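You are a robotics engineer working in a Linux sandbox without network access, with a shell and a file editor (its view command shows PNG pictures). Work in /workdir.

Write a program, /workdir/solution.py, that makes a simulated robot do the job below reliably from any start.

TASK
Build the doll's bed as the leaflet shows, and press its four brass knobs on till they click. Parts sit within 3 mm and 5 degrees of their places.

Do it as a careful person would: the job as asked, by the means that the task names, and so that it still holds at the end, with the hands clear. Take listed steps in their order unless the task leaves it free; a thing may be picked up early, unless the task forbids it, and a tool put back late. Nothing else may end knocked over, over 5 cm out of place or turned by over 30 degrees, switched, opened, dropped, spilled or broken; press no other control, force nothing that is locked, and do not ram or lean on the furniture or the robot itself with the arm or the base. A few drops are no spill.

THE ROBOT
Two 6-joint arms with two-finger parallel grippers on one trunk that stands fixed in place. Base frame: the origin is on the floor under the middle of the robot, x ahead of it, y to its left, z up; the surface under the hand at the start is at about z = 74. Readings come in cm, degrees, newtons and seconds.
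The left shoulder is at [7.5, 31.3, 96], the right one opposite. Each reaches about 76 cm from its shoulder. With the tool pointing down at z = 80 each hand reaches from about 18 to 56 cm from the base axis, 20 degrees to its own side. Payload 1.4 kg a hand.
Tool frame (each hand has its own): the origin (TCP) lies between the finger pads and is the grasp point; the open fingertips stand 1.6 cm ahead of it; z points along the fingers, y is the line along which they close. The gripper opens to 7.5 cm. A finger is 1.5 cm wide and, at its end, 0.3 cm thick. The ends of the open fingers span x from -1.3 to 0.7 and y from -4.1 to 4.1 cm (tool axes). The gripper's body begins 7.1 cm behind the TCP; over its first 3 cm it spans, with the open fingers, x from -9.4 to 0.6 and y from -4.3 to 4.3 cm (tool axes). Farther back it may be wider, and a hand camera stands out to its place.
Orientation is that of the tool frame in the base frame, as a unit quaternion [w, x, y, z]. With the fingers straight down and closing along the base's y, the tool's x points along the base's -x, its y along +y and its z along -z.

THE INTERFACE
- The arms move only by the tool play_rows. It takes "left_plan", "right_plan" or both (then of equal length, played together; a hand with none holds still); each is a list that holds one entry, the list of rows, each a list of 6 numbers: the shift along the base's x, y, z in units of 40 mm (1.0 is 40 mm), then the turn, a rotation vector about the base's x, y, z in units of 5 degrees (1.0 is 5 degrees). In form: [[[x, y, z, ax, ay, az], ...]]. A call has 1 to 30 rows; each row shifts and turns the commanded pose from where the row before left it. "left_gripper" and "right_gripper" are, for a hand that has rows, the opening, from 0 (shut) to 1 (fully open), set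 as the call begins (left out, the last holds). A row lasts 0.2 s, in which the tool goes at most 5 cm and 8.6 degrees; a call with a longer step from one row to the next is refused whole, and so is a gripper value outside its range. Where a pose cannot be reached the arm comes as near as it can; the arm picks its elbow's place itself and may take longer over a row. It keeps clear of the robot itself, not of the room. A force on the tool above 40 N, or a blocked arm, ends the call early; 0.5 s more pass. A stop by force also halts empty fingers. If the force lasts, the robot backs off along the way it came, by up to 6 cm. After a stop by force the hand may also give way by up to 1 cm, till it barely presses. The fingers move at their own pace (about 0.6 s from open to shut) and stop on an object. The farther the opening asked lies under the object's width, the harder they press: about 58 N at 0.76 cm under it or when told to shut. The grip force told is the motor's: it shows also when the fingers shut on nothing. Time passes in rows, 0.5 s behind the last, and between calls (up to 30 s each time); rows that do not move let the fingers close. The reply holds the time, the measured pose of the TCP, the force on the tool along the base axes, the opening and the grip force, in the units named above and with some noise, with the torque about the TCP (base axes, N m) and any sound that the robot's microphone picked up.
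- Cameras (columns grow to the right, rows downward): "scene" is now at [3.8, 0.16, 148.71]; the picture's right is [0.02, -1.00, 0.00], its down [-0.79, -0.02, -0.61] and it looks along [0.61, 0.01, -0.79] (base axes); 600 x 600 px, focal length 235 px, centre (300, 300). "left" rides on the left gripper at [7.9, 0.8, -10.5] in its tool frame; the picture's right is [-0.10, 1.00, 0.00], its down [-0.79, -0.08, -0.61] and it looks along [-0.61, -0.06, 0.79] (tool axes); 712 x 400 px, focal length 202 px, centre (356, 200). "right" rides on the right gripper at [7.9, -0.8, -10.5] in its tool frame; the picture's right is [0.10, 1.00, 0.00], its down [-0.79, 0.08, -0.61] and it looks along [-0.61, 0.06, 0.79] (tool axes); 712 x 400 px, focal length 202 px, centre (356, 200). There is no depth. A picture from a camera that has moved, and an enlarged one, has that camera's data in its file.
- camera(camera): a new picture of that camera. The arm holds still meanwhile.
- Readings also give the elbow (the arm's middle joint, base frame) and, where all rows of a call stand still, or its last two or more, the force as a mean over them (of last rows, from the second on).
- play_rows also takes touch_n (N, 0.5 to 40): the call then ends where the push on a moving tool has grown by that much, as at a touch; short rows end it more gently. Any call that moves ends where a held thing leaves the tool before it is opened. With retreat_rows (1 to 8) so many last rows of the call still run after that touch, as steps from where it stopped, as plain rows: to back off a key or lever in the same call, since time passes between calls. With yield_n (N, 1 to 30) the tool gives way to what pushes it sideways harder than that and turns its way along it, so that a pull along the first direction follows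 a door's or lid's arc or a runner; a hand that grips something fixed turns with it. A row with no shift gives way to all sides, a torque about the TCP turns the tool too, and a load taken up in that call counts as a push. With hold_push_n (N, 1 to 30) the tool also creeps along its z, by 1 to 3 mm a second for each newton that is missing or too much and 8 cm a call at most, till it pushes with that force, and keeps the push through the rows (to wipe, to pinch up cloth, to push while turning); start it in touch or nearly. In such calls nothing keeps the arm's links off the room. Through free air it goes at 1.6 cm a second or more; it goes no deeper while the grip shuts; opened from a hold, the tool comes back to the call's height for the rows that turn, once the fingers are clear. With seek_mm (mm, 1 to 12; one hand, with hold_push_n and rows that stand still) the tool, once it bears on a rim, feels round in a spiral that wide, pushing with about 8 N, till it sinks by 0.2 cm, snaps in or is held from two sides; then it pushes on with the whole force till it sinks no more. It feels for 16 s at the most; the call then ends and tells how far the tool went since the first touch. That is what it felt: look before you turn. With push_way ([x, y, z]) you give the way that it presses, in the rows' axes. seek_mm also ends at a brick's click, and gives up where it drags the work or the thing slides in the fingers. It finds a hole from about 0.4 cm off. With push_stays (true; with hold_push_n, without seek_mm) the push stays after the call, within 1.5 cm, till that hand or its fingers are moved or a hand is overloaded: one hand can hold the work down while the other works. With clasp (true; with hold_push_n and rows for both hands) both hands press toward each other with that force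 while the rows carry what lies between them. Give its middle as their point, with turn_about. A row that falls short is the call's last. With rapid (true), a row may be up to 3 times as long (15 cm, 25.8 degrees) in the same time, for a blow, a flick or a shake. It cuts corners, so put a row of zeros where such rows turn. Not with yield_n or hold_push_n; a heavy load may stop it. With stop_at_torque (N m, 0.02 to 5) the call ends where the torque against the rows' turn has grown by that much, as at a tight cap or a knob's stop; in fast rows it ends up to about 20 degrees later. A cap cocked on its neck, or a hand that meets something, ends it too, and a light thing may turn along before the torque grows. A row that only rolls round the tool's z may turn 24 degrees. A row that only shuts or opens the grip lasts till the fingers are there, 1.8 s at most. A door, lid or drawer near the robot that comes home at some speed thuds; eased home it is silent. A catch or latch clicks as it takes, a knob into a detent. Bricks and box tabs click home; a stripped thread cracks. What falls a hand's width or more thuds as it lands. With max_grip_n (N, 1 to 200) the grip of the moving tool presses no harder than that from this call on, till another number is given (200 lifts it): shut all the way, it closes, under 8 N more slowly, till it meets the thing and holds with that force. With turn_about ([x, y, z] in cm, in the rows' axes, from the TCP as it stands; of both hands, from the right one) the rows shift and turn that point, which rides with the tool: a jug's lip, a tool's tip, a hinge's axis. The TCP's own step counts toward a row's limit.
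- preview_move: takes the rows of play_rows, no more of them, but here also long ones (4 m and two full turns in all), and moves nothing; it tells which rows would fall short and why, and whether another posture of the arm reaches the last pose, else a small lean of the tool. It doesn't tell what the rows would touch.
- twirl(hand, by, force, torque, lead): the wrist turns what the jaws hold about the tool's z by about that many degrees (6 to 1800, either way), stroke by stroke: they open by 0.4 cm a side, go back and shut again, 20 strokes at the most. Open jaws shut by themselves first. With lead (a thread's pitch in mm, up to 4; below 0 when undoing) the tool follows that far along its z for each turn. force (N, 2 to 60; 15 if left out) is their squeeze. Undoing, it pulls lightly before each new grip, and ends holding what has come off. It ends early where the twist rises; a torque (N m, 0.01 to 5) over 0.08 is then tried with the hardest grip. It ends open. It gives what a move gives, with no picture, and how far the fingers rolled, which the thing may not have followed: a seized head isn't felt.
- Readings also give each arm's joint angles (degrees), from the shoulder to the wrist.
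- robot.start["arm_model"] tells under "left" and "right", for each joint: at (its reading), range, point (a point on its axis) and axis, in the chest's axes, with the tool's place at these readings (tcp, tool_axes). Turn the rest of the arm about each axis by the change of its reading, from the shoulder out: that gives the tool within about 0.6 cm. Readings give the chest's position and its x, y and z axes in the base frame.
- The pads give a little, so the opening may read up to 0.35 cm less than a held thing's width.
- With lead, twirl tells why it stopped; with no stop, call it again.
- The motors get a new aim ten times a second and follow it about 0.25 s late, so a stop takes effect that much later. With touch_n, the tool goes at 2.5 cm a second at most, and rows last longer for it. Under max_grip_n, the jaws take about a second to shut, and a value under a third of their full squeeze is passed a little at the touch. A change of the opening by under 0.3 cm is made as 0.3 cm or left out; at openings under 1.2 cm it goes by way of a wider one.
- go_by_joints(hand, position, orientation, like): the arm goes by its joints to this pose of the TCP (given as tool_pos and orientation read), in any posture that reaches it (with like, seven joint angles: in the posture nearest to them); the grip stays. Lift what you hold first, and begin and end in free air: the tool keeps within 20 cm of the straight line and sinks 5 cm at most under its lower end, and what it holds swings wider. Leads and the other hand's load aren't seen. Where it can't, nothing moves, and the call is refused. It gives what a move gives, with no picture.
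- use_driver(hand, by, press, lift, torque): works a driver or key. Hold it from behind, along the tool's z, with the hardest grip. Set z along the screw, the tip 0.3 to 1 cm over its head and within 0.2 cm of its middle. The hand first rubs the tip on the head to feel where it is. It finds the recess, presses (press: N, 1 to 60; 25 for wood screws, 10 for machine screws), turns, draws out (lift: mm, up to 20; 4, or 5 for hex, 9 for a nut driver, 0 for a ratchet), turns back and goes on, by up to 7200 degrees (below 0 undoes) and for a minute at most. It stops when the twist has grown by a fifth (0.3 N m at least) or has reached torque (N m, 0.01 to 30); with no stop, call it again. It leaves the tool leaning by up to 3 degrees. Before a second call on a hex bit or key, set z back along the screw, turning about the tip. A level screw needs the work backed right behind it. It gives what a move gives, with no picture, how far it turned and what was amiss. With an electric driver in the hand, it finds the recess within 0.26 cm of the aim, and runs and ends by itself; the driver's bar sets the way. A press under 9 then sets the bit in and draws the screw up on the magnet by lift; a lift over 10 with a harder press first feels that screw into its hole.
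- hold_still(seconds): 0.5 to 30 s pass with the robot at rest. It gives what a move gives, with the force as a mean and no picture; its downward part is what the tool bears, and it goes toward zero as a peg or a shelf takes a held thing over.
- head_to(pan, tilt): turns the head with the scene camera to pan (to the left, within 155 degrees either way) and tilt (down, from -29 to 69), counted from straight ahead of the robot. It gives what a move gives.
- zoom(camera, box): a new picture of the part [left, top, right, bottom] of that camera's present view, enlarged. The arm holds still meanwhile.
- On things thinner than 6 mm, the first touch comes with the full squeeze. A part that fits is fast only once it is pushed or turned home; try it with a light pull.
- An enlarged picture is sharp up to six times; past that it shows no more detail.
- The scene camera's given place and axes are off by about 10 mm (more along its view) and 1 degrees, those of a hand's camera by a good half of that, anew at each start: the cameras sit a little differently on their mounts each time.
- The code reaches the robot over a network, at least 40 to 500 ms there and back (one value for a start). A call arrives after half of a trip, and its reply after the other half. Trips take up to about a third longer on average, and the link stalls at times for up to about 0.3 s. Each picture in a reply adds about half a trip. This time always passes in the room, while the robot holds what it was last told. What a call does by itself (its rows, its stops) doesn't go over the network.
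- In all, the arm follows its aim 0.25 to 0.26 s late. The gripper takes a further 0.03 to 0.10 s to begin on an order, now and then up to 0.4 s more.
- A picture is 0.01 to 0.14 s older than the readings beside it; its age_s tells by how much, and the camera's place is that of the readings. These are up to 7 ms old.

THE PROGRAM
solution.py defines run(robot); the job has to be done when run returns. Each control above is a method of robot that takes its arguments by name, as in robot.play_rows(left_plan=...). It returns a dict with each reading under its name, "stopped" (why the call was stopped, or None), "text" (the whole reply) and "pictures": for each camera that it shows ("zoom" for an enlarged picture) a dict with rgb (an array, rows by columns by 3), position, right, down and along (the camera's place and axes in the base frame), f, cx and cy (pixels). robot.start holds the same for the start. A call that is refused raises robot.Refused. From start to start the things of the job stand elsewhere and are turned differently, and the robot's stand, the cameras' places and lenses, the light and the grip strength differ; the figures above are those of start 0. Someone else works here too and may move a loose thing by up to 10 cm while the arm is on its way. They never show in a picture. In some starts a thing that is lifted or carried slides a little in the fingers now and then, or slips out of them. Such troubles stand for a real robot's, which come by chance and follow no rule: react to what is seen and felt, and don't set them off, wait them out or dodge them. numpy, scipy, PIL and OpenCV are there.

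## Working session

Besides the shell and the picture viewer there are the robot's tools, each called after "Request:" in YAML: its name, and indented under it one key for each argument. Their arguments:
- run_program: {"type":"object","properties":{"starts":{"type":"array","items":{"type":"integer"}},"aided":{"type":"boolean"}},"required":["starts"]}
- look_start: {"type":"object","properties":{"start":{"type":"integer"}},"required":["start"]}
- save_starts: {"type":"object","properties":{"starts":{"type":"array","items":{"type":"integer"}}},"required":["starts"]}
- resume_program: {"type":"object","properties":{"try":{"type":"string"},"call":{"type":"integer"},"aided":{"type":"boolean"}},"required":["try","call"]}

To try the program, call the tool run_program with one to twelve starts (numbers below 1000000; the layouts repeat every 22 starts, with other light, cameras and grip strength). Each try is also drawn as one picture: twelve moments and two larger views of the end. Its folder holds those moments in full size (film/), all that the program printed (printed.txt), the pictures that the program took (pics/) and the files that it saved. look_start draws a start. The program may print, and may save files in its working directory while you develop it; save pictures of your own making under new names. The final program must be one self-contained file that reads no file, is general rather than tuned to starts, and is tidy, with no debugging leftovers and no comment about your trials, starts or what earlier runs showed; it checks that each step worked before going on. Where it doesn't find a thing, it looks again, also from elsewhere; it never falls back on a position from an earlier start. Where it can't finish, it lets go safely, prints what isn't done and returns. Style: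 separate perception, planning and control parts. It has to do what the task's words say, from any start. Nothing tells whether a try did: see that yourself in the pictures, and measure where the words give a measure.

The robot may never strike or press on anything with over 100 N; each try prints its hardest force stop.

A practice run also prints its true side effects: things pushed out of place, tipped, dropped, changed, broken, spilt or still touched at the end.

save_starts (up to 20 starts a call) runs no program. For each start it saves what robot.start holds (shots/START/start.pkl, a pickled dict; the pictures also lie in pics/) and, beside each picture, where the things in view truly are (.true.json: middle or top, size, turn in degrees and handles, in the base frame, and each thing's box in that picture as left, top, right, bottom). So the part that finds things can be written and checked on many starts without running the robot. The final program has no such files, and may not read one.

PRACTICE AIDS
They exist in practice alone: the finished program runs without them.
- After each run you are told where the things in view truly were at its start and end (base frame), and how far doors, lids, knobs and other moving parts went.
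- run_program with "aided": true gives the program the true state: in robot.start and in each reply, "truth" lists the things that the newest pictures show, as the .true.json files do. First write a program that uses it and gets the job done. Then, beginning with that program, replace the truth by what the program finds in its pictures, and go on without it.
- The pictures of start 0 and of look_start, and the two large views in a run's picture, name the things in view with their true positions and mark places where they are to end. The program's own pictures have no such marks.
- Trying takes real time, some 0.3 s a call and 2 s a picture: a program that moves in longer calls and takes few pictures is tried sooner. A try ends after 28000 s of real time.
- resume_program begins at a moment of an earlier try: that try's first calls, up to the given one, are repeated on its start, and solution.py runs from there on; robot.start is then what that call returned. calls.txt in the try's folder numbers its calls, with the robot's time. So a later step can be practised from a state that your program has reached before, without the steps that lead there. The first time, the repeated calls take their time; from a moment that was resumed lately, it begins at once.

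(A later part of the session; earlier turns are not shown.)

```bash
cd /workdir; cat src/g_plan.py
```

```text
# ======================================================================================
# Planning: reach, clearance, routes and the order of moves
# ======================================================================================

class Carry:
    """One pick and put: the tool's pose at the pick, and the part's pose when let go."""

    def __init__(self, part, arm, grasp, pick, release, cost):
        self.part, self.arm, self.grasp, self.pick, self.release = part, arm, grasp, pick, release
        self.cost, self.settled = cost, None


def cheapest(carries):
    return min((carry for carry in carries if carry), key=lambda carry: carry.cost, default=None)


def gap_between(part, bodies):
    balls = part.solid.balls
    return (box_gaps(part.pose(balls[:, :3]), bodies) - balls[:, 3]).min()


def stacked(poses):
    return np.array([pose.p for pose in poses]), np.array([pose.R for pose in poses])


def chained(a, b):
    """Each pose of one stack chained with each of another."""
    return (a[0][..., None, :] + np.einsum("...ij,nj->...ni", a[1], b[0]), a[1][..., None, :, :] @ b[1])


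class Planner:
    LIFT, LOW_LIFT = 5.0, 2.8
    PLAY = 0.55
    LOW_MARGIN, HIGH_MARGIN = np.array([4, 4, 15, 4, 4, 4]), np.array([4, 4, 9, 4, 4, 4])
    TRANSIT_GAP = 2.2
    BEAM = screen((-6, 6, -10, 10, 0, 70))  # along the scene camera's line of sight

    def __init__(self, world):
        self.world = world
        behind = BOARD_HALF[0] + 2
        keep_out = screen((behind, 70, -25, 25, -1, 8), (behind + 2, 70, -25, 25, -1, 27),
                          (behind + 2, 70, -80, 80, -1, 4), (-60, 70, -100, -70, -1, 100))
        self.fixtures = [Frame(Pose(), world.board, keep_out),
                         Frame(Pose(), None, screen(*(np.transpose(b).ravel() for b in TRUNK_BOXES)))]
        self.slots = []

    def obstacles(self, *without):
        return [thing for thing in self.world.things if thing not in without] + self.fixtures

    def last_slot(self, kind):
        return [slot for slot in self.slots if slot.kind == kind][-1]

    def ghosts(self, slots):
        """The parts that the bed still lacks, as bodies in their places."""
        return [Frame(slot.pose, None, SOLIDS[slot.kind]) for slot in slots if slot.part is None]

    def _gaps(self, centres, radii, obstacles, floor):
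        """Least distance of each set of balls from the obstacles and from what they stand on."""
        flat = centres.reshape(-1, 3)
        low, high = flat.min(0), flat.max(0)
        near = [body for body in obstacles if norm(np.clip(middle := body.pose(body.solid.centre), low, high) - middle)
                < body.solid.radius + 10]
        gaps = box_gaps(centres, near)
        if floor:
            table = centres[..., 2] - self.world.board.pose.p[2] + BOARD_THICK
            gaps = np.minimum(gaps, np.minimum(table, box_gaps(centres, [self.world.board])) + 0.15)
        return (gaps - radii).min(-1)

    def clearance(self, arm, q, opening, obstacles, load=None, floor=True):
        """Least gap of the arm at these readings; its bulkier parts count as larger than they are."""
        places, axes = arm.calibration.chain(q)
        hand = gripper_balls(opening)
        hand[:, 3] += 0.5 * (hand[:, 2] < -4.5)
        if load is not None:
            hand = np.vstack([hand, np.c_[load.local(load.solid.balls[:, :3]), load.solid.balls[:, 3]]])
        sets = [(places[-1], axes[-1], hand)] + [(places[k], axes[k], balls + (0, 0, 0, 1))
                                                 for k, balls in LINK_BALLS.items()]
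        centres = np.concatenate([p[..., None, :] + balls[:, :3] @ np.swapaxes(R, -1, -2) for p, R, balls in sets], -2)
        return self._gaps(centres, np.concatenate([balls[:, 3] for *_, balls in sets]), obstacles, floor)

    def _strain(self, arm, q):
        room = np.minimum(q - arm.linkage.low - self.LOW_MARGIN, arm.linkage.high - self.HIGH_MARGIN - q)
        room = np.nan_to_num(room, nan=-1).min(-1)
        return np.where(room > 0, ramp(room, 14, 0), np.inf)

    def rate(self, arm, p, R, opening, rise, obstacles=None):
        """Cost of coming down by `rise` to each tool pose; without obstacles, a quick estimate."""
        cost = np.full(p.shape[:-1], np.inf)
        corners = box(-0.5, 0.6, -opening / 2, opening / 2, TIP_Z, TIP_Z)[::2]
        corners = np.vstack([corners, box(-9.8, 0.6, -4.9, 4.9, -5.4, -5.4)[::2], (12, 0, -10.5)])
        lowest = p[..., 2] + (R[..., 2, :] @ corners.T).min(-1)
        pick = (lowest > floor_at(self.world.board, p[..., 0], p[..., 1]) - 0.9 * (obstacles is not None)) & (R[..., 2, 2] < 0.3)
        p, R = p[pick], R[pick]
        qs = [arm.calibration.solve(p + EZ * rise * share, R) for share in (0, 1)]
        own = np.maximum(*(self._strain(arm, q) for q in qs))
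        own += ramp(np.linalg.norm(p - arm.linkage.base, axis=1), 40, 70)
        within = np.isfinite(own)
        if obstacles is not None and within.any():
            low, high = (q[within] for q in qs)
            gap = self.clearance(arm, np.array([low, (2 * low + high) / 3, high]), opening, obstacles).min(0)
            own[within] += np.where(gap > 0.2, 2 * ramp(gap, 0.55, 0.2), np.inf)
        cost[pick] = own
        return cost

    def options(self, arm, kind, grasps, poses, rise, obstacles=None, picking=False):
        """For each pose of a part and each grasp: the least cost, and the symmetry that gives it."""
        turns, extra = zip(*symmetries(kind))
        p, R = chained(chained(stacked(poses), stacked(turns)),
                       stacked([grasp.approach if picking else grasp.local for grasp in grasps]))
        widths = np.array([grasp.span if picking else grasp.width for grasp in grasps])
        cost = np.zeros(p.shape[:-1])
        for width in set(widths):
            same = widths == width
            cost[..., same] = self.rate(arm, p[:, :, same], R[:, :, same], width + 2 * self.PLAY, rise, obstacles)
        cost += np.array(extra)[:, None]
        return cost.min(1), cost.argmin(1)

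    def picks(self, part, arm, grasps, obstacles, rise=LIFT):
        """The grasps that can take a part as it lies, each with its cost and tool pose, best first."""
        if not grasps:
            return []
        cost, turn = self.options(arm, part.kind, grasps, [part.pose], rise, obstacles, picking=True)
        turns = symmetries(part.kind)
        return sorted(((c + grasp.cost, grasp, part.pose @ turns[k][0] @ grasp.approach)
                       for c, k, grasp in zip(cost[0], turn[0], grasps) if np.isfinite(c)), key=first)

    def _carry(self, part, arm, picks, pose, rise, obstacles):
        if not picks:
            return None
        put, turn = self.options(arm, part.kind, [grasp for _, grasp, _ in picks], [pose], rise, obstacles)
        k = np.argmin(total := put[0] + [cost for cost, _, _ in picks])
        release = pose @ symmetries(part.kind)[turn[0, k]][0]
        return Carry(part, arm, *picks[k][1:], release, total[k]) if np.isfinite(total[k]) else None

    @staticmethod
    def _grasps(part, rough):
        return (rough_grasps if rough else grasps_of)(part.kind, nearest_roll(part.kind, part.pose))

    def direct(self, part, slot, rough=False, ghosts=(), exact=True):
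        """The cheapest way of taking a part to its slot in one grip, or None."""
        if rough and part.kind == "knob":
            return None
        grasps = self._grasps(part, rough)
        at_pick, at_put = (self.obstacles(*w) + list(ghosts) if exact else None for w in ((), (part,)))
        return cheapest(self._carry(part, arm, self.picks(part, arm, grasps, at_pick), slot.pose,
                                    HOVER[part.kind], at_put) for arm in self.world.arms)

    def handle(self, part, ghosts=()):
        """The best grasp on a part of the bed, to press it or to shift it; or None."""
        grasps = pressing_grasps() if part.kind == "knob" else grasps_of(part.kind)
        return cheapest(Carry(part, arm, grasp, tool, part.pose, cost) for arm in self.world.arms for cost, grasp, tool
                        in self.picks(part, arm, grasps, self.obstacles() + list(ghosts), self.LOW_LIFT)[:1])

    def room_before(self, kind):
        """What the bed takes up on the felt by the time that parts of a kind have their turn."""
        if family(kind) == "end" or kind == "rail" and self.slots[1].part is None:
            return self.ghosts(self.slots[:{"tall end": 0, "short end": 1, "rail": 2}[kind]])
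        middle = self.slots[0].pose.toward(self.slots[1].pose, 0.5)
        return [Frame(middle, None, screen((-9.6, 9.6, -16.1, 16.1, 0, 7.5)))] + self.ghosts(self.slots[:2])

    def _spots(self, part, obstacles, count=300):
        """Free places on the felt, each as the pose of letting go, the pose after, and a cost."""
        random, board, solid = np.random.default_rng(0), self.world.board.pose, part.solid
        roll = nearest_roll(part.kind, part.pose)
        if part.kind == "knob":
            rolls, count = [(90, 90)], count // 2
        elif part.family == "end" or roll == 0:
            rolls = [(0, 0)]
        else:
            rolls = [(roll - 53 * np.sign(roll), roll - 90 * np.sign(roll)), (roll, roll)]
        tries = count * (60 if part.kind == "rail" else 15)
        shares = random.random((tries, 2)) ** (1.6, 1)
        middles = board(np.c_[2 - BOARD_HALF + shares * (2 * BOARD_HALF - (9, 4)), np.zeros(tries)])
        yaws = random.uniform(0, 360, tries)
        lying = resting(part.kind, rot(EX, rolls[0][1]), 0, 0, 0)
        spread = lying(solid.balls[:, :3]) @ np.swapaxes(spin(2, yaws), 1, 2)
        borne = middles[:, None] + spread * (0.7 if part.kind in ("slat", "rail") else 1)
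        inside = np.all(np.abs(board.inv(borne)[..., :2]) < BOARD_HALF - 2, (1, 2))
        gaps = np.zeros(tries)
        gaps[inside] = np.min([box_gaps((middles[:, None] + spread)[inside] + EZ * rise, obstacles) - solid.balls[:, 3]
                               for rise in (0, self.LIFT)], (0, 2))
        spots = []
        for k in np.flatnonzero(gaps > (3.5 if len(rolls) > 1 else 1.8))[:count]:
            poses = [resting(part.kind, rot(EZ, yaws[k]) @ rot(EX, angle), *middles[k] + EZ * 0.6 * (angle % 90 > 0))
                     for angle in rolls[k % len(rolls)]]
            spots.append((*poses, 1.5 * ramp(gaps[k], 6, 1.8)))
        return spots

    def park(self, part, slot, rough=False, for_long=False):
        """A carry to a free place from which the part goes best to its slot, or None."""
        arms, kind = self.world.arms, part.kind
        picks = [self.picks(part, arm, self._grasps(part, rough), self.obstacles()) for arm in arms]
        bed = self.room_before(kind) if for_long else []
        spots = self._spots(part, self.obstacles(part) + bed) if any(picks) and part.family != "panel" else []
        if not spots:
            return None
        release, settled, crowding = zip(*spots)
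        earlier = self.ghosts(self.slots[:self.slots.index(slot)])
        fixed = self.obstacles(*self.world.loose(), self.world.holder) + earlier
        seated = Part(kind, slot.pose)
        puts = [self.picks(seated, arm, grasps_of(kind), fixed, HOVER[kind]) for arm in arms]

        def legs(ends, poses):
            cost = np.full((len(arms), len(poses)), np.inf)
            for k, (arm, own) in enumerate(zip(arms, ends)):
                if own:
                    before, grasps, _ = zip(*own[:14])
                    cost[k] = (self.options(arm, kind, grasps, poses, self.LIFT)[0] + before).min(1)
            return cost

        there, onward = legs(picks, release), legs(puts, settled)
        away = np.array([[norm((pose.p - arm.linkage.base)[:2]) for pose in settled] for arm in arms])
        detour = (12 + away.max(0) / 20 + 10 * ramp(away.min(0), 44, 62)
                  + [abs(nearest_roll(kind, pose)) / 15 * (kind != "knob") for pose in settled])
        hopeful, safe = (there.min(0) + ahead + crowding for ahead in (np.minimum(onward.min(0), detour), detour))
        best = None
        for k in dict.fromkeys([*np.argsort(hopeful)[:40], *np.argsort(safe)[:20]]):
            if hopeful[k] >= (best.cost - 0.7 if best else np.inf):
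                continue
            a, b = there[:, k].argmin(), onward[:, k].argmin()
            carry = self._carry(part, arms[a], picks[a][:30], release[k], self.LIFT, self.obstacles(part))
            after = Part(kind, settled[k])
            if carry and not (for_long and self.in_the_way(after)):
                again = self.picks(after, arms[b], [grasp for _, grasp, _ in puts[b]],
                                   self.obstacles(part) + earlier + [after])
                ahead = {grasp: cost - grasp.cost for cost, grasp, _ in puts[b]}
                carry.settled = settled[k]
                carry.cost += min([detour[k]] + [cost + ahead[grasp] for cost, grasp, _ in again]) + crowding[k]
                best = cheapest((best, carry))
        return best

    def put_aside(self, part, arm):
        """A carry that takes a held part to a free place on the felt."""
        grasp, obstacles = Grasp(part.local.inv, arm.opening, 0), self.obstacles(part)
        spots = self._spots(part, obstacles + self.room_before(part.kind))
        cost, turn = self.options(arm, part.kind, [grasp], [spot[0] for spot in spots], self.LIFT, obstacles)
        k = np.argmin(cost[:, 0] + [spot[2] for spot in spots])
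        carry = Carry(part, arm, grasp, None, spots[k][0] @ symmetries(part.kind)[turn[k, 0]][0], cost[k, 0])
        carry.settled = spots[k][1]
        return carry

    def next_carry(self, parts, slot, for_long=False):
        """The best next move toward filling a slot with one of these parts, or None."""
        best = None
        for parking, rough, extra in ((False, False, 0), (True, False, 2), (False, True, 2), (True, True, 5)):
            if best and best.cost < extra + 3 or for_long and not parking:
                continue
            carry = cheapest(self.park(part, slot, rough, for_long) if parking else self.direct(part, slot, rough)
                             for part in parts)
            if carry:
                carry.cost += 2 * parking
            best = cheapest((best, carry))
        return best

    def in_the_way(self, part):
        """Whether a loose part lies in the bed's room, or so near that it couldn't be taken later."""
        room = self.room_before(part.kind)
        gap = gap_between(part, room)
        if part.family in ("panel", "holder") or gap > 12:
            return False
        if gap < (4 if part.family == "end" else 1.2):
            return True
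        turn = self.slots.index(self.last_slot(part.kind)) - (part.kind == "rail" and self.slots[1].part is None)
        before = [Frame(slot.actual, None, SOLIDS[slot.kind]) for slot in self.slots[:turn]]
        now, then = (min([9] + [pick[0] for arm in self.world.arms for pick in
                                self.picks(part, arm, self._grasps(part, False), self.fixtures + bed)[:1]])
                     for bed in ([], before))
        return then > now + 3 or then == 9

    def choose_site(self):
        """Lays the bed along the board's near edge, where it takes the fewest moves to build."""
        board, ranked = self.world.board.pose, []
        for y in np.arange(-26, 26.1, 1.5):
            self.slots = bed_slots(board @ Pose((10.4 - BOARD_HALF[0], y, 0)))
            if max(abs(slot.pose.p[1]) for slot in self.slots[:2]) < 40:
                ranked.append((self._site_cost(), self.slots))
        ranked.sort(key=first)
        best = (np.inf, ranked[0][1])
        for cost, self.slots in ranked:
            if cost < best[0]:
                best = min(best, (cost + self._reach_cost(), self.slots), key=first)
        self.slots = best[1]

    def _site_cost(self):
        cost = 0.0
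        for thing in self.world.things:
            weight = {"rail": 8, "end": 0, "panel": 100, "holder": 100}.get(thing.family, 4)
            if weight:
                gap = gap_between(thing, self.room_before(thing.kind))
                cost += weight * ramp(gap, 3.0 if weight == 100 else 6.0, 1.2)
            if thing.family in ("end", "rail", "slat"):
                carry = self.direct(thing, self.last_slot(thing.kind), exact=False)
                cost += min(carry.cost if carry else np.inf, 6)
        return cost

    def _reach_cost(self):
        """The cost of the steps that leave no choice: the far rail, the panels and the far knobs."""
        ends, rail = self.ghosts(self.slots[:2]), Part("rail", self.slots[2].pose)
        costs = [min([60] + [pick[0] for arm in self.world.arms for pick in
                             self.picks(rail, arm, grasps_of("rail"), ends + self.fixtures, HOVER["rail"])[:1]])]
        things, self.world.parts = self.world.parts, self.world.loose("tall panel") + self.world.loose("short panel")
        for slot in self.slots[9:11]:
            for panel in self.world.loose(slot.kind):
                carry = self.direct(panel, slot, ghosts=ends)
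                costs.append(carry.cost if carry else 60)
                self.world.parts = [part for part in self.world.parts if part is not panel]
        for slot in self.slots[11:13]:
            carry = self.handle(Part("knob", slot.pose), ends)
            costs.append(1.5 * carry.cost if carry else 60)
        self.world.parts = things
        return sum(costs)

    def vantage(self, arm, pose, opening, load=None):
        """Joint angles at or near a tool pose, with room for the errors that only a look takes away."""
        offsets = np.mgrid[-3:3.1:1.5, -3:3.1:1.5, 0:4.1:2].reshape(3, -1).T
        offsets = offsets[np.argsort(np.linalg.norm(offsets, axis=1))]
        q = arm.calibration.solve(pose.p + offsets * np.array([1, 0.5])[:, None, None], pose.R + 0 * offsets[..., None])
        within = np.all(arm.linkage.room(q) > 2, 0)
        if not within.any():
            return q[0, 0]
        gaps, midway = self.clearance(arm, q[:, within], opening, self.obstacles(load), load)
        merit = np.minimum(gaps, self.TRANSIT_GAP + 0.3) - 0.15 * np.linalg.norm(offsets[within], axis=1)
        return q[0, within][np.argmax(merit - 5 * (midway < min(gaps[0], 1.0) - 0.1))]

    def _other_arm(self, arm):
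        return [body for other in self.world.arms if other is not arm for body in other.bodies]

    def lookout(self, arm, slot):
        """Joint angles from which the idle arm's camera sees a joint from the side, or None."""
        focus = joint_points(slot.kind, slot.gates[0]) + EZ * 0.3
        middle, side = focus.mean(0), np.sign(arm.linkage.base[1])
        bearing, height, away, roll = (values.ravel() for values in np.meshgrid(
            side * np.arange(45, 151, 15), (15, 25, 35, 47), (30, 38, 48, 60), (-45, 0, 45)))
        R = spin(2, bearing + 180) @ spin(1, 90 + height) @ spin(2, roll)
        ways, R = -R[..., 2], R @ rot(EY, 18)
        eyes = middle + ways * away[:, None]
        q = arm.calibration.solve(eyes - R @ arm.camera.local.p, R)
        sight = unit(self.world.scene.pose.p - middle)
        merit = np.linalg.norm(cross(ways, sight), axis=1) * np.minimum(1, 42 / away) - 0.15 * self._strain(arm, q)
        q, eyes, merit = (values[np.isfinite(merit)] for values in (q, eyes, merit))
        if not len(q):
            return None
        working = self._other_arm(arm)
        screens = working + [part for part in self.world.parts
                             if part.slot and part.slot not in slot.supports]
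        points, eyes = np.tile(focus, (len(q), 1)), np.repeat(eyes, len(focus), 0)
        hidden = np.any([body.solid.hides(body.pose.inv(points), body.pose.inv(eyes), 0.4) for body in screens], 0)
        merit -= 0.6 * hidden.reshape(len(q), -1).mean(1) + 0.0008 * np.abs(q - arm.q).max(1)
        lowered = [Frame(body.pose.shifted(-EZ * HOVER[slot.kind]), None, body.solid) for body in working]
        beam = Frame(Pose(middle, swing(EZ, sight)), None, self.BEAM)
        rooms = [self.clearance(arm, q, arm.opening, bodies, floor=False)
                 for bodies in (self.obstacles(), working + lowered, [beam])]
        merit -= 0.2 * ramp(rooms[1], 9, 5) + 0.3 * ramp(rooms[2], 3, -2)
        clear = (rooms[0] > 3) & (rooms[1] > 5) & (rooms[2] > -2)
        return q[clear][np.argmax(merit[clear])] if clear.any() else None

    def route(self, arm, goal, opening, load=None):
        """Joint waypoints from where the arm is to a goal, clear of everything; or None."""
        overhung = [body for body in self.fixtures[:1] if load is not None and gap_between(load, [body]) < 0.5]
        obstacles = [body for body in self.obstacles(load) if body not in overhung] + self._other_arm(arm)
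        start = arm.q
        ends = self.clearance(arm, np.array([start, goal]), opening, obstacles, load)
        tools = [arm.calibration.pose(q) for q in (start, goal)]

        def raised(q, tool):
            upward = [arm.calibration.solve(tool.p + EZ * rise, tool.R) for rise in (4, 9, 15, 22)]
            upward = [[node] for node in upward if arm.linkage.room(node) > 3]
            tipped = [nodes + [(nodes or [q])[0] - (0, angle, 0, 0, 0, 0)]
                      for nodes in [[]] + upward[:2] for angle in (12, 24, 36)]
            outward = [[q + (angle * np.sign(arm.linkage.base[1]), 0, 0, 0, 0, 0)] for angle in (15, 30)]
            return [[q] + nodes for nodes in [[]] + upward + tipped + outward]

        def shortfall(a, b):
            key = a.tobytes() + b.tobytes()
            if key not in checked:
                qs = np.linspace(a, b, int(np.abs(b - a).max() / 2) + 2)
                places = arm.calibration.chain(qs)[0][-1]
                needed = np.min([gap - 0.15 + 0.25 * np.maximum(np.linalg.norm(places - tool.p, axis=1) - 4, 0)
                                 for gap, tool in zip(ends, tools)], 0)
                checked[key] = np.max(np.minimum(needed, self.TRANSIT_GAP)
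                                      - self.clearance(arm, qs, opening, obstacles, load))
            return checked[key]

        checked, paths = {}, []
        for a, b in itertools.product(raised(start, tools[0]), raised(goal, tools[1])):
            paths += [a + b[::-1], a + [rest_joints(arm)] + b[::-1]]
        paths.sort(key=lambda path: np.sum(np.linalg.norm(np.diff(path, axis=0) * (1, 1, 1, .6, .5, .3), axis=1) + 5))
        for allowed in (0.0, 0.7):
            for path in paths:
                legs = sorted(zip(path, path[1:]), key=lambda leg: np.abs(leg[1] - leg[0]).max())
                if all(shortfall(a, b) <= allowed for a, b in legs):
                    return path[1:]
        return None


def rest_joints(arm):
    """Drawn back and up, so that the scene camera sees the whole board."""
    return np.array([5 * np.sign(arm.linkage.base[1]), -35, 85, 75, 0, 0.0])
```

```bash
cd /workdir; cat src/f_grasps.py src/b_models.py
```

```text
# ======================================================================================
# Planning: grasps, and the places of the parts in the bed
# ======================================================================================

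class Grasp:
    """The tool's pose in a part's frame, and the part's width between the fingers.

    In a rough grasp the tool comes to another pose, `approach`, and the part turns as it is gripped.
    """

    def __init__(self, local, width, cost, approach=None, span=None):
        self.local, self.width, self.cost, self.rough = local, width, cost, approach is not None
        self.approach, self.span = approach or local, span or width


def leaning(lean, yaw=0):
    """Tool axes that point down; a lean above zero lowers the camera's side."""
    return rot(EZ, yaw) @ rot(EY, 180 - lean)


def pinch(point, R, pad=(-0.3, 0, 0.5)):
    """The tool pose that brings a spot between the pads to a point."""
    return Pose(point - R @ pad, R)


def bar_grasps(section, alongs, leans, foot, reach, yaws=(0,)):
    """Grasps from above on a bar along x; the fingers end `foot` over its underside."""
    y0, y1, z0 = section
    for along, lean, yaw in itertools.product(alongs, leans, yaws):
        tool = pinch(np.array([along, (y0 + y1) / 2, 0]), leaning(lean, yaw), (-0.2, 0, 0.9))
        z, front, back = FINGER_CUTS[:3, :3].T
        lowest = tool(np.c_[np.r_[front, back], np.zeros(6), np.r_[z, z]])[:, 2].min()
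        yield Grasp(tool.shifted(EZ * (z0 + foot - lowest)), y1 - y0, (lean / 45) ** 2 + (along / reach) ** 2)


def knob_grasps(pad, cost):
    """Grasps across a knob's ball from all round, `pad` ahead of the tool's origin."""
    return [Grasp(pinch(np.zeros(3), leaning(lean), (-0.1, 0, pad)), 2.2, cost + 0.3 * (lean / 90) ** 2)
            for lean in range(-180, 180, 15)]


def nearest_roll(kind, pose):
    return max(ROLLS[family(kind)], key=lambda roll: pose.R[2] @ rot(EX, roll)[2])


def grasps_of(kind, roll=0):
    """The grasps on a part; for slats and rails, those from the side that lies on top."""
    solid, leans = SOLIDS[kind], (-30, -15, 0, 15, 30, 42)
    if kind in ("slat", "rail"):
        lying = Pose(R=rot(EX, roll))
        corners = lying(solid.corners)
        section = corners[:, 1].min(), corners[:, 1].max(), corners[:, 2].min()
        alongs = (0, -2, 2, -3.6, 3.6) if kind == "slat" else (0, -2.4, 2.4, -5, 5, -7.2, 7.2)
        foot = 0.8 if np.ptp(corners[:, 2]) > 2.5 else 0.35
        upright = bar_grasps(section, alongs, leans, foot, solid.high[0] / 2, (0, 180) if roll % 180 else (0,))
        return [Grasp(lying.inv @ grasp.local, grasp.width, grasp.cost) for grasp in upright]
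    if kind == "knob":
        return knob_grasps(1.0, 0)
    if family(kind) == "panel":
        shoulder, top, _ = PANELS[kind]
        return [Grasp(pinch(np.array([x, 0, shoulder + (top - shoulder) * np.sqrt(1 - (x / ARCH_HALF) ** 2) - 1.0]),
                            leaning(lean)), 0.6, (lean / 60) ** 2 + (x / 6) ** 2)
                for x in (0, -2, 2, -4, 4) for lean in (-45, -30, -15, 0, 15, 30, 42, 52, 62, 72, 82)]
    post = np.array([-8.5, 0, POST_TOP[kind.split()[0]] - 1.4])
    return [*bar_grasps((-0.6, 0.6, BAR_BOTTOM), (0, 2.5), leans, 1.4, 6),
            *(Grasp(pinch(post, leaning(lean, yaw)), 2.2, 1 + (lean / 45) ** 2)
              for yaw in (0, 90, 180, 270) for lean in (-60, -45, -30, -15, 0, 15, 30, 45, 60))]


def rough_grasps(kind, roll):
    """Grasps askew or shallow, for parts that lie too far off or too close to something for a square one."""
    grasps = []
    if kind == "knob":
        grasps += knob_grasps(1.3, 2)
        for twist, half, lean, pad in itertools.product(range(30, 151, 30), (0, 180), (-15, 0, 15, 30), (1.05, 1.3)):
            tool = pinch(KNOB_BULK / 2, leaning(90) @ rot(EZ, twist + half) @ rot(EY, -lean), (-0.1, 0, pad))
            grasps.append(Grasp(tool, 2.8, 3 + (lean / 45) ** 2 + 8 * (pad - 1.05), tool, 3.2))
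    elif kind in ("slat", "rail"):
        up = rot(EX, roll)[2]
        for grasp, (twist, slant) in itertools.product(grasps_of(kind, roll), (
                (0, 10), (0, -10), (0, 20), (0, -20), (20, 0), (-20, 0), (35, 0), (-35, 0), (35, 10), (-35, 10),
                (35, -10), (-35, -10))):
            tool = grasp.local.turned(rot(up, twist) @ rot(EX, slant), grasp.local((-0.2, 0, 0.9)))
            span = grasp.width + abs(twist) / 14
            grasps.append(Grasp(grasp.local, grasp.width, grasp.cost + 1 + abs(twist) / 12 + abs(slant) / 6,
                                tool.shifted(up * abs(slant) * span * 0.006), span))
    return grasps


def pressing_grasps():
    """Deep grasps on an upright knob; at a slight lean the push goes through the wrist."""
    return [Grasp(pinch(np.zeros(3), leaning(lean), (-0.3, 0, 0.5)), 2.2, ((lean - 10) / 12) ** 2)
            for lean in (0, 5, 10, 15, 20, 27, 35)]


def symmetries(kind):
    """Turns under which a part looks the same, each with a cost; the tall end best keeps its facing."""
    return [(Pose(R=rot(EZ, yaw)), 4.0 * (kind == "tall end" and yaw > 0))
            for yaw in range(0, 360, 15 if kind == "knob" else 180)]


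def nearest_twin(kind, pose, to):
    """The pose among a part's symmetric ones that is turned least from another."""
    if kind == "knob":
        return Pose(pose.p, swing(to.R[:, 2], pose.R[:, 2]) @ to.R)
    return min((pose @ turn for turn, _ in symmetries(kind)), key=lambda twin: twin.gap_to(to)[1])


def spanning(a, b):
    """The level pose midway between two points, with x from the first to the second."""
    return flat_pose(*(a + b) / 2, np.degrees(np.arctan2(b[1] - a[1], b[0] - a[0])))


# Heights over its seat at which a part could first touch the bed, and at which it enters its joint.
TOP = {"tall end": 0.0, "short end": 0.0, "rail": 3.0, "slat": 1.2, "knob": PEG_HEIGHT,
       "tall panel": POST_TOP["tall"] - PANEL_Z, "short panel": POST_TOP["short"] - PANEL_Z}
ENTRY = {**TOP, "rail": 1.5, "slat": 0.6}
HOVER = {kind: height + 2.2 for kind, height in TOP.items()}

# How far the corners of a part that counts as seated may be off, along its axes.
SEATED = {"tall end": (1.0, 1.0, 0.3), "short end": (0.8, 0.3, 0.3), "rail": (0.3, 0.35, 0.35),
          "slat": (0.3, 0.3, 0.35), "knob": (0.4, 0.4, 0.55), **dict.fromkeys(PANELS, (0.4, 0.45, 0.4))}


def key_points(*rows):
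    """Rows of a point and its tolerances along the same axes; a point off the middle has a twin."""
    rows = np.array([(*point, *tolerance) for point, tolerance in rows], float)
    return np.vstack([rows, (rows * (-1, -1, 1, 1, 1, 1))[rows[:, :2].any(1)]])


# What counts in lining up: the points that meet the joint, and one above them for the tilt.
FINGER_KEYS = key_points(((0, 1.5, 0.8), (0.2, 0.16, 0.18)), ((0, 0, -8), (0.6, 0.4, 9)))
JOINT_KEYS = {"tall end": key_points(((RAIL_X, 0, 0), (0.3, 0.08, 0.12)), ((0, 0, 7), (9, 0.2, 9))),
              "short end": key_points(((RAIL_X, 0, 0), (0.07, 0.06, 0.12)), ((0, 0, 7), (9, 0.15, 9))),
              "rail": key_points(((END_SPACING / 2, 0, 0), (0.04, 0.11, 0.17)), ((0, 0, 3), (9, 0.15, 9))),
              "slat": key_points(((5.1, 0, 0), (0.11, 0.1, 0.2)), ((0, 0, 3), (9, 0.17, 9))),
              "knob": key_points(((0, 0, -KNOB_MIDDLE), (0.05, 0.05, 0.17)), ((0, 0, 3), (0.25, 0.25, 9))),
              **{kind: key_points(((7.8, 0, 0), (0.1, 0.04, 0.18)), ((0, 0, 10), (9, 0.3, 9))) for kind in PANELS}}


def joint_points(kind, pose):
    """The points at which a part at this pose meets its joint."""
    keys = JOINT_KEYS[kind]
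    return pose(keys[keys[:, 5] < 1, :3])


class Slot:
    """One place in the bed: a point of the part that carries it, or the span between those of two."""

    STAGGER = 0.9

    def __init__(self, name, kind, supports, offset):
        self.name, self.kind, self.supports, self.offset = name, kind, supports, offset
        self.part = None

    @property
    def actual(self):
        return self.pose if self.part is None else self.part.pose

    @property
    def bearings(self):
        return [support.actual @ self.offset for support in self.supports] or [self.offset]

    @property
    def pose(self):
        bearings = self.bearings
        return bearings[0] if len(bearings) == 1 else spanning(*(bearing.p for bearing in bearings))

    @property
    def gates(self):
        """The poses on its way down at which the part enters a joint.

        A rail slopes, so that it meets one thing at a time: the notch of the short end and of the
        tall one, and then the bar of each. The short end follows it to the right spacing.
        """
        pose, entry = self.pose, ENTRY[self.kind]
        if self.kind != "rail":
            return [pose.shifted(EZ * entry)]
        spare, half = (Pose.gap_to(*self.bearings)[0] - END_SPACING) / 2, self.STAGGER / 2
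        slope = rot(EY, -np.degrees(self.STAGGER / END_SPACING))
        return [pose @ Pose((along, 0, height), slope) for along, height in (
            (-spare, TOP["rail"] + half), (-spare, TOP["rail"] - half), (-spare, entry + half), (spare, entry - half))]

    def keys(self, gate):
        """What counts in lining up for a gate; a notch leaves a rail free along its length."""
        return JOINT_KEYS[self.kind] * (1, 1, 1, 4 if self.kind == "rail" and gate < 2 else 1, 1, 1)

    def holds(self, pose):
        """Whether a part at this pose sits in the slot."""
        seat, corners = nearest_twin(self.kind, self.pose, pose), SOLIDS[self.kind].box()
        return bool(np.all(np.abs((pose(corners) - seat(corners)) @ seat.R) < SEATED[self.kind]))


def skew(slot):
    """How far the part in a slot stands to one side of it."""
    return slot.pose.inv(slot.part.pose.p)[0]


def bed_slots(site):
    """The slots in the leaflet's order, for a bed about a site whose y points to the tall end."""
    tall = Slot("tall end", "tall end", [], site @ Pose(EY * END_SPACING / 2))
    short = Slot("short end", "short end", [tall], Pose(-EY * END_SPACING))
    ends = {"tall": tall, "short": short}
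    rails = [Slot(f"{side} rail", "rail", [short, tall], Pose((x, 0, RAIL_Z)))
             for side, x in (("far", RAIL_X), ("near", -RAIL_X))]
    slats = [Slot(f"slat {k + 3}", "slat", rails[::-1], Pose((k * SLAT_PITCH, 0, SLAT_Z - RAIL_Z)))
             for k in (2, -2, 1, -1, 0)]
    panels = [Slot(f"{name} panel", f"{name} panel", [end], Pose(EZ * PANEL_Z)) for name, end in ends.items()]
    knobs = [Slot(f"{side} knob of the {name} end", "knob", [end], Pose((x, 0, POST_TOP[name] + KNOB_MIDDLE)))
             for side, x in (("far", PEG_X), ("near", -PEG_X)) for name, end in ends.items()]
    return [tall, short] + rails + slats + panels + knobs


# ======================================================================================
# Models of the parts (x along a part, z up, origin under its middle) and of the bed
# ======================================================================================

BOARD_HALF, BOARD_THICK, BOARD_RIM = np.array([18.0, 44.0]), 0.9, 0.4
END_SPACING, RAIL_X, RAIL_Z = 27.0, 5.8, 4.43
BAR_BOTTOM, NOTCH_FLOOR, BAR_TOP, PANEL_Z = 3.38, 5.85, 7.35, 7.45
SLAT_PITCH, SLAT_Z = 4.8, 6.28
PEG_X, PEG_HEIGHT, KNOB_MIDDLE = 8.55, 0.7, 1.7
KNOB_BULK = np.array([0, 0, -0.3])
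HOLDER_FLOOR, ARCH_HALF = 0.6, 6.7
POST_TOP = {"tall": 16.56, "short": 12.56}
PANELS = {"tall panel": (8.9, 11.1, 3.95), "short panel": (4.9, 6.08, 1.45)}  # shoulder, top, heart's tip


def ring(radius, z, normal, sides=16):
    points = lathe([(radius, z)], sides)
    return [(points[k - 1], points[k], normal) for k in range(sides)]


def end_solid(top):
    notch_in, notch_out = RAIL_X - 0.68, RAIL_X + 0.68
    half = [box(8.0, 9.6, -1.1, 1.1, 1.0, top),
            box(7.4, 8.0, 0.37, 1.1, 1.0, top),
            box(7.4, 8.0, -1.1, -0.37, 1.0, top),
            box(7.4, 8.0, -0.37, 0.37, 1.0, PANEL_Z),
            prism([(-2.6, 0), (2.6, 0), (2.6, 0.45), (1.1, 1), (-1.1, 1), (-2.6, 0.45)], 0, 7.4, 9.6),
            prism([(notch_out, NOTCH_FLOOR), (7.4, NOTCH_FLOOR), (7.4, BAR_TOP), (notch_out + 0.15, BAR_TOP),
                   (notch_out, BAR_TOP - 0.15)], 1, -0.6, 0.6),
            lathe([(0.3, top), (0.3, top + 0.55), (0.19, top + PEG_HEIGHT)], 16) + (PEG_X, 0, 0)]
    side = [(notch_in, NOTCH_FLOOR), (notch_in, BAR_TOP - 0.15), (notch_in - 0.15, BAR_TOP)]
    bar = [box(-7.4, 7.4, -0.6, 0.6, BAR_BOTTOM, NOTCH_FLOOR),
           prism(side + [(-x, z) for x, z in side], 1, -0.6, 0.6)]
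    bulk = mirrored([box(7.4, 9.6, -1.1, 1.1, 0, top), half[4], half[6]])
    return Solid(mirrored(half) + bar, bulk=bulk + [box(-7.4, 7.4, -0.6, 0.6, BAR_BOTTOM, BAR_TOP)])


def rail_solid():
    def tooth(x0, x1, bevel):
        return prism([(x0, 2.4), (x1, 2.4), (x1, 2.85), (x1 - bevel, 3), (x0 + 0.15, 3), (x0, 2.85)],
                     1, -0.6, 0.6)

    half = [box(14.18, 15.2, -0.6, 0.6, 0, 1.5), tooth(1.07, SLAT_PITCH - 1.07, 0.15),
            tooth(SLAT_PITCH + 1.07, 2 * SLAT_PITCH - 1.07, 0.15), tooth(2 * SLAT_PITCH + 1.07, 15.2, 0)]
    return Solid(mirrored(half) + [box(-12.82, 12.82, -0.6, 0.6, 0, 1.5),
                                   box(-15.2, 15.2, -0.6, 0.6, 1.5, 2.4)])


def slat_solid():
    boss = [(-4.92, 0), (4.92, 0), (5.12, 0.3), (5.12, 0.6), (-5.12, 0.6), (-5.12, 0.3)]
    return Solid([box(-7, 7, -1, 1, 0.6, 1.5), prism(boss, 1, -1, 1)])


def panel_solid(shoulder, top, heart_tip):
    arch = [(ARCH_HALF * np.cos(a), shoulder + (top - shoulder) * np.sin(a))
            for a in np.linspace(0, np.pi, 17)]
    plate = [(-7.7, 0), (7.7, 0), (7.9, 0.25), (7.9, shoulder), (-7.9, shoulder), (-7.9, 0.25)]
    lobe = [(0, 0)] + [(0.72 + 0.85 * np.cos(a), 2.13 + 0.85 * np.sin(a))
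                       for a in np.radians(np.linspace(-41, 148, 9))]
    heart = [((sx * a[0], 0.302 * sy, heart_tip + a[1]), (sx * b[0], 0.302 * sy, heart_tip + b[1]),
              (0, sy, 0)) for a, b in zip(lobe, lobe[1:]) for sx in (-1, 1) for sy in (-1, 1)]
    pieces = [prism(plate, 1, -0.3, 0.3), prism(arch, 1, -0.3, 0.3)]
    return Solid(pieces, heart, bulk=pieces)


def knob_solid():
    """The knob has its origin in the middle of the ball and its hole toward -z."""
    base = [(0.9, 0), (0.9, 0.45), (0.7, 0.75)]
    ball = [(0.7, 0.75), (1.1, 1.35), (1.1, 2.1), (0.7, 2.68), (0.35, 2.8)]
    return Solid([lathe(profile, 32) - (0, 0, KNOB_MIDDLE) for profile in (base, ball)],
                 ring(0.33, -KNOB_MIDDLE, -EZ) + ring(0.705, 2.685 - KNOB_MIDDLE, EZ), sharp=60)


def board_solid():
    """The board has its origin in the middle of the felt."""
    (x, y), (a, b) = BOARD_HALF, BOARD_HALF - BOARD_RIM
    felt = [(-a, -b, 0), (a, -b, 0), (a, b, 0), (-a, b, 0)]
    return Solid([box(-x, x, -y, y, -BOARD_THICK, 0)],
                 [(felt[k - 1], felt[k], (0, 0, 1)) for k in range(4)], spacing=0.25)


def holder_solid():
    return Solid(mirrored([box(-5, 5, 2.9, 4.5, 0.6, 2.8)], 1)
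                 + [box(-5, 5, -2.1, 2.1, 0.6, 2.8), box(-5, 5, -4.5, 4.5, 0, 0.6)])


SOLIDS = {"tall end": end_solid(POST_TOP["tall"]), "short end": end_solid(POST_TOP["short"]),
          "rail": rail_solid(), "slat": slat_solid(), "knob": knob_solid(),
          **{kind: panel_solid(*heights) for kind, heights in PANELS.items()},
          "holder": holder_solid(), "board": board_solid(),
          "felt": Solid([prism(box(-1, 1, -1, 1, 0, 0)[::2, :2] * (BOARD_HALF - BOARD_RIM), 2, -0.05, 0)],
                        spacing=0.25)}

COUNTS = {"tall end": 1, "short end": 1, "tall panel": 1, "short panel": 1, "slat": 5, "rail": 2, "knob": 4}

# The ways in which a part can lie, as turns about its own x axis, the usual one first.
ROLLS = {"end": (0, 90), "panel": (0, 90), "slat": (0, 90, -90, 180), "rail": (0, 90, -90),
         "knob": (90, 0, 162), "holder": (0,)}


def family(kind):
    return kind.split()[-1]


def resting(kind, R, x, y, floor):
    """The pose in which a part with these axes rests on a floor, its middle over (x, y)."""
    solid = SOLIDS[kind]
    middle = R @ solid.centre
    return Pose((x - middle[0], y - middle[1], floor - (solid.corners @ R[2]).min()), R)
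```

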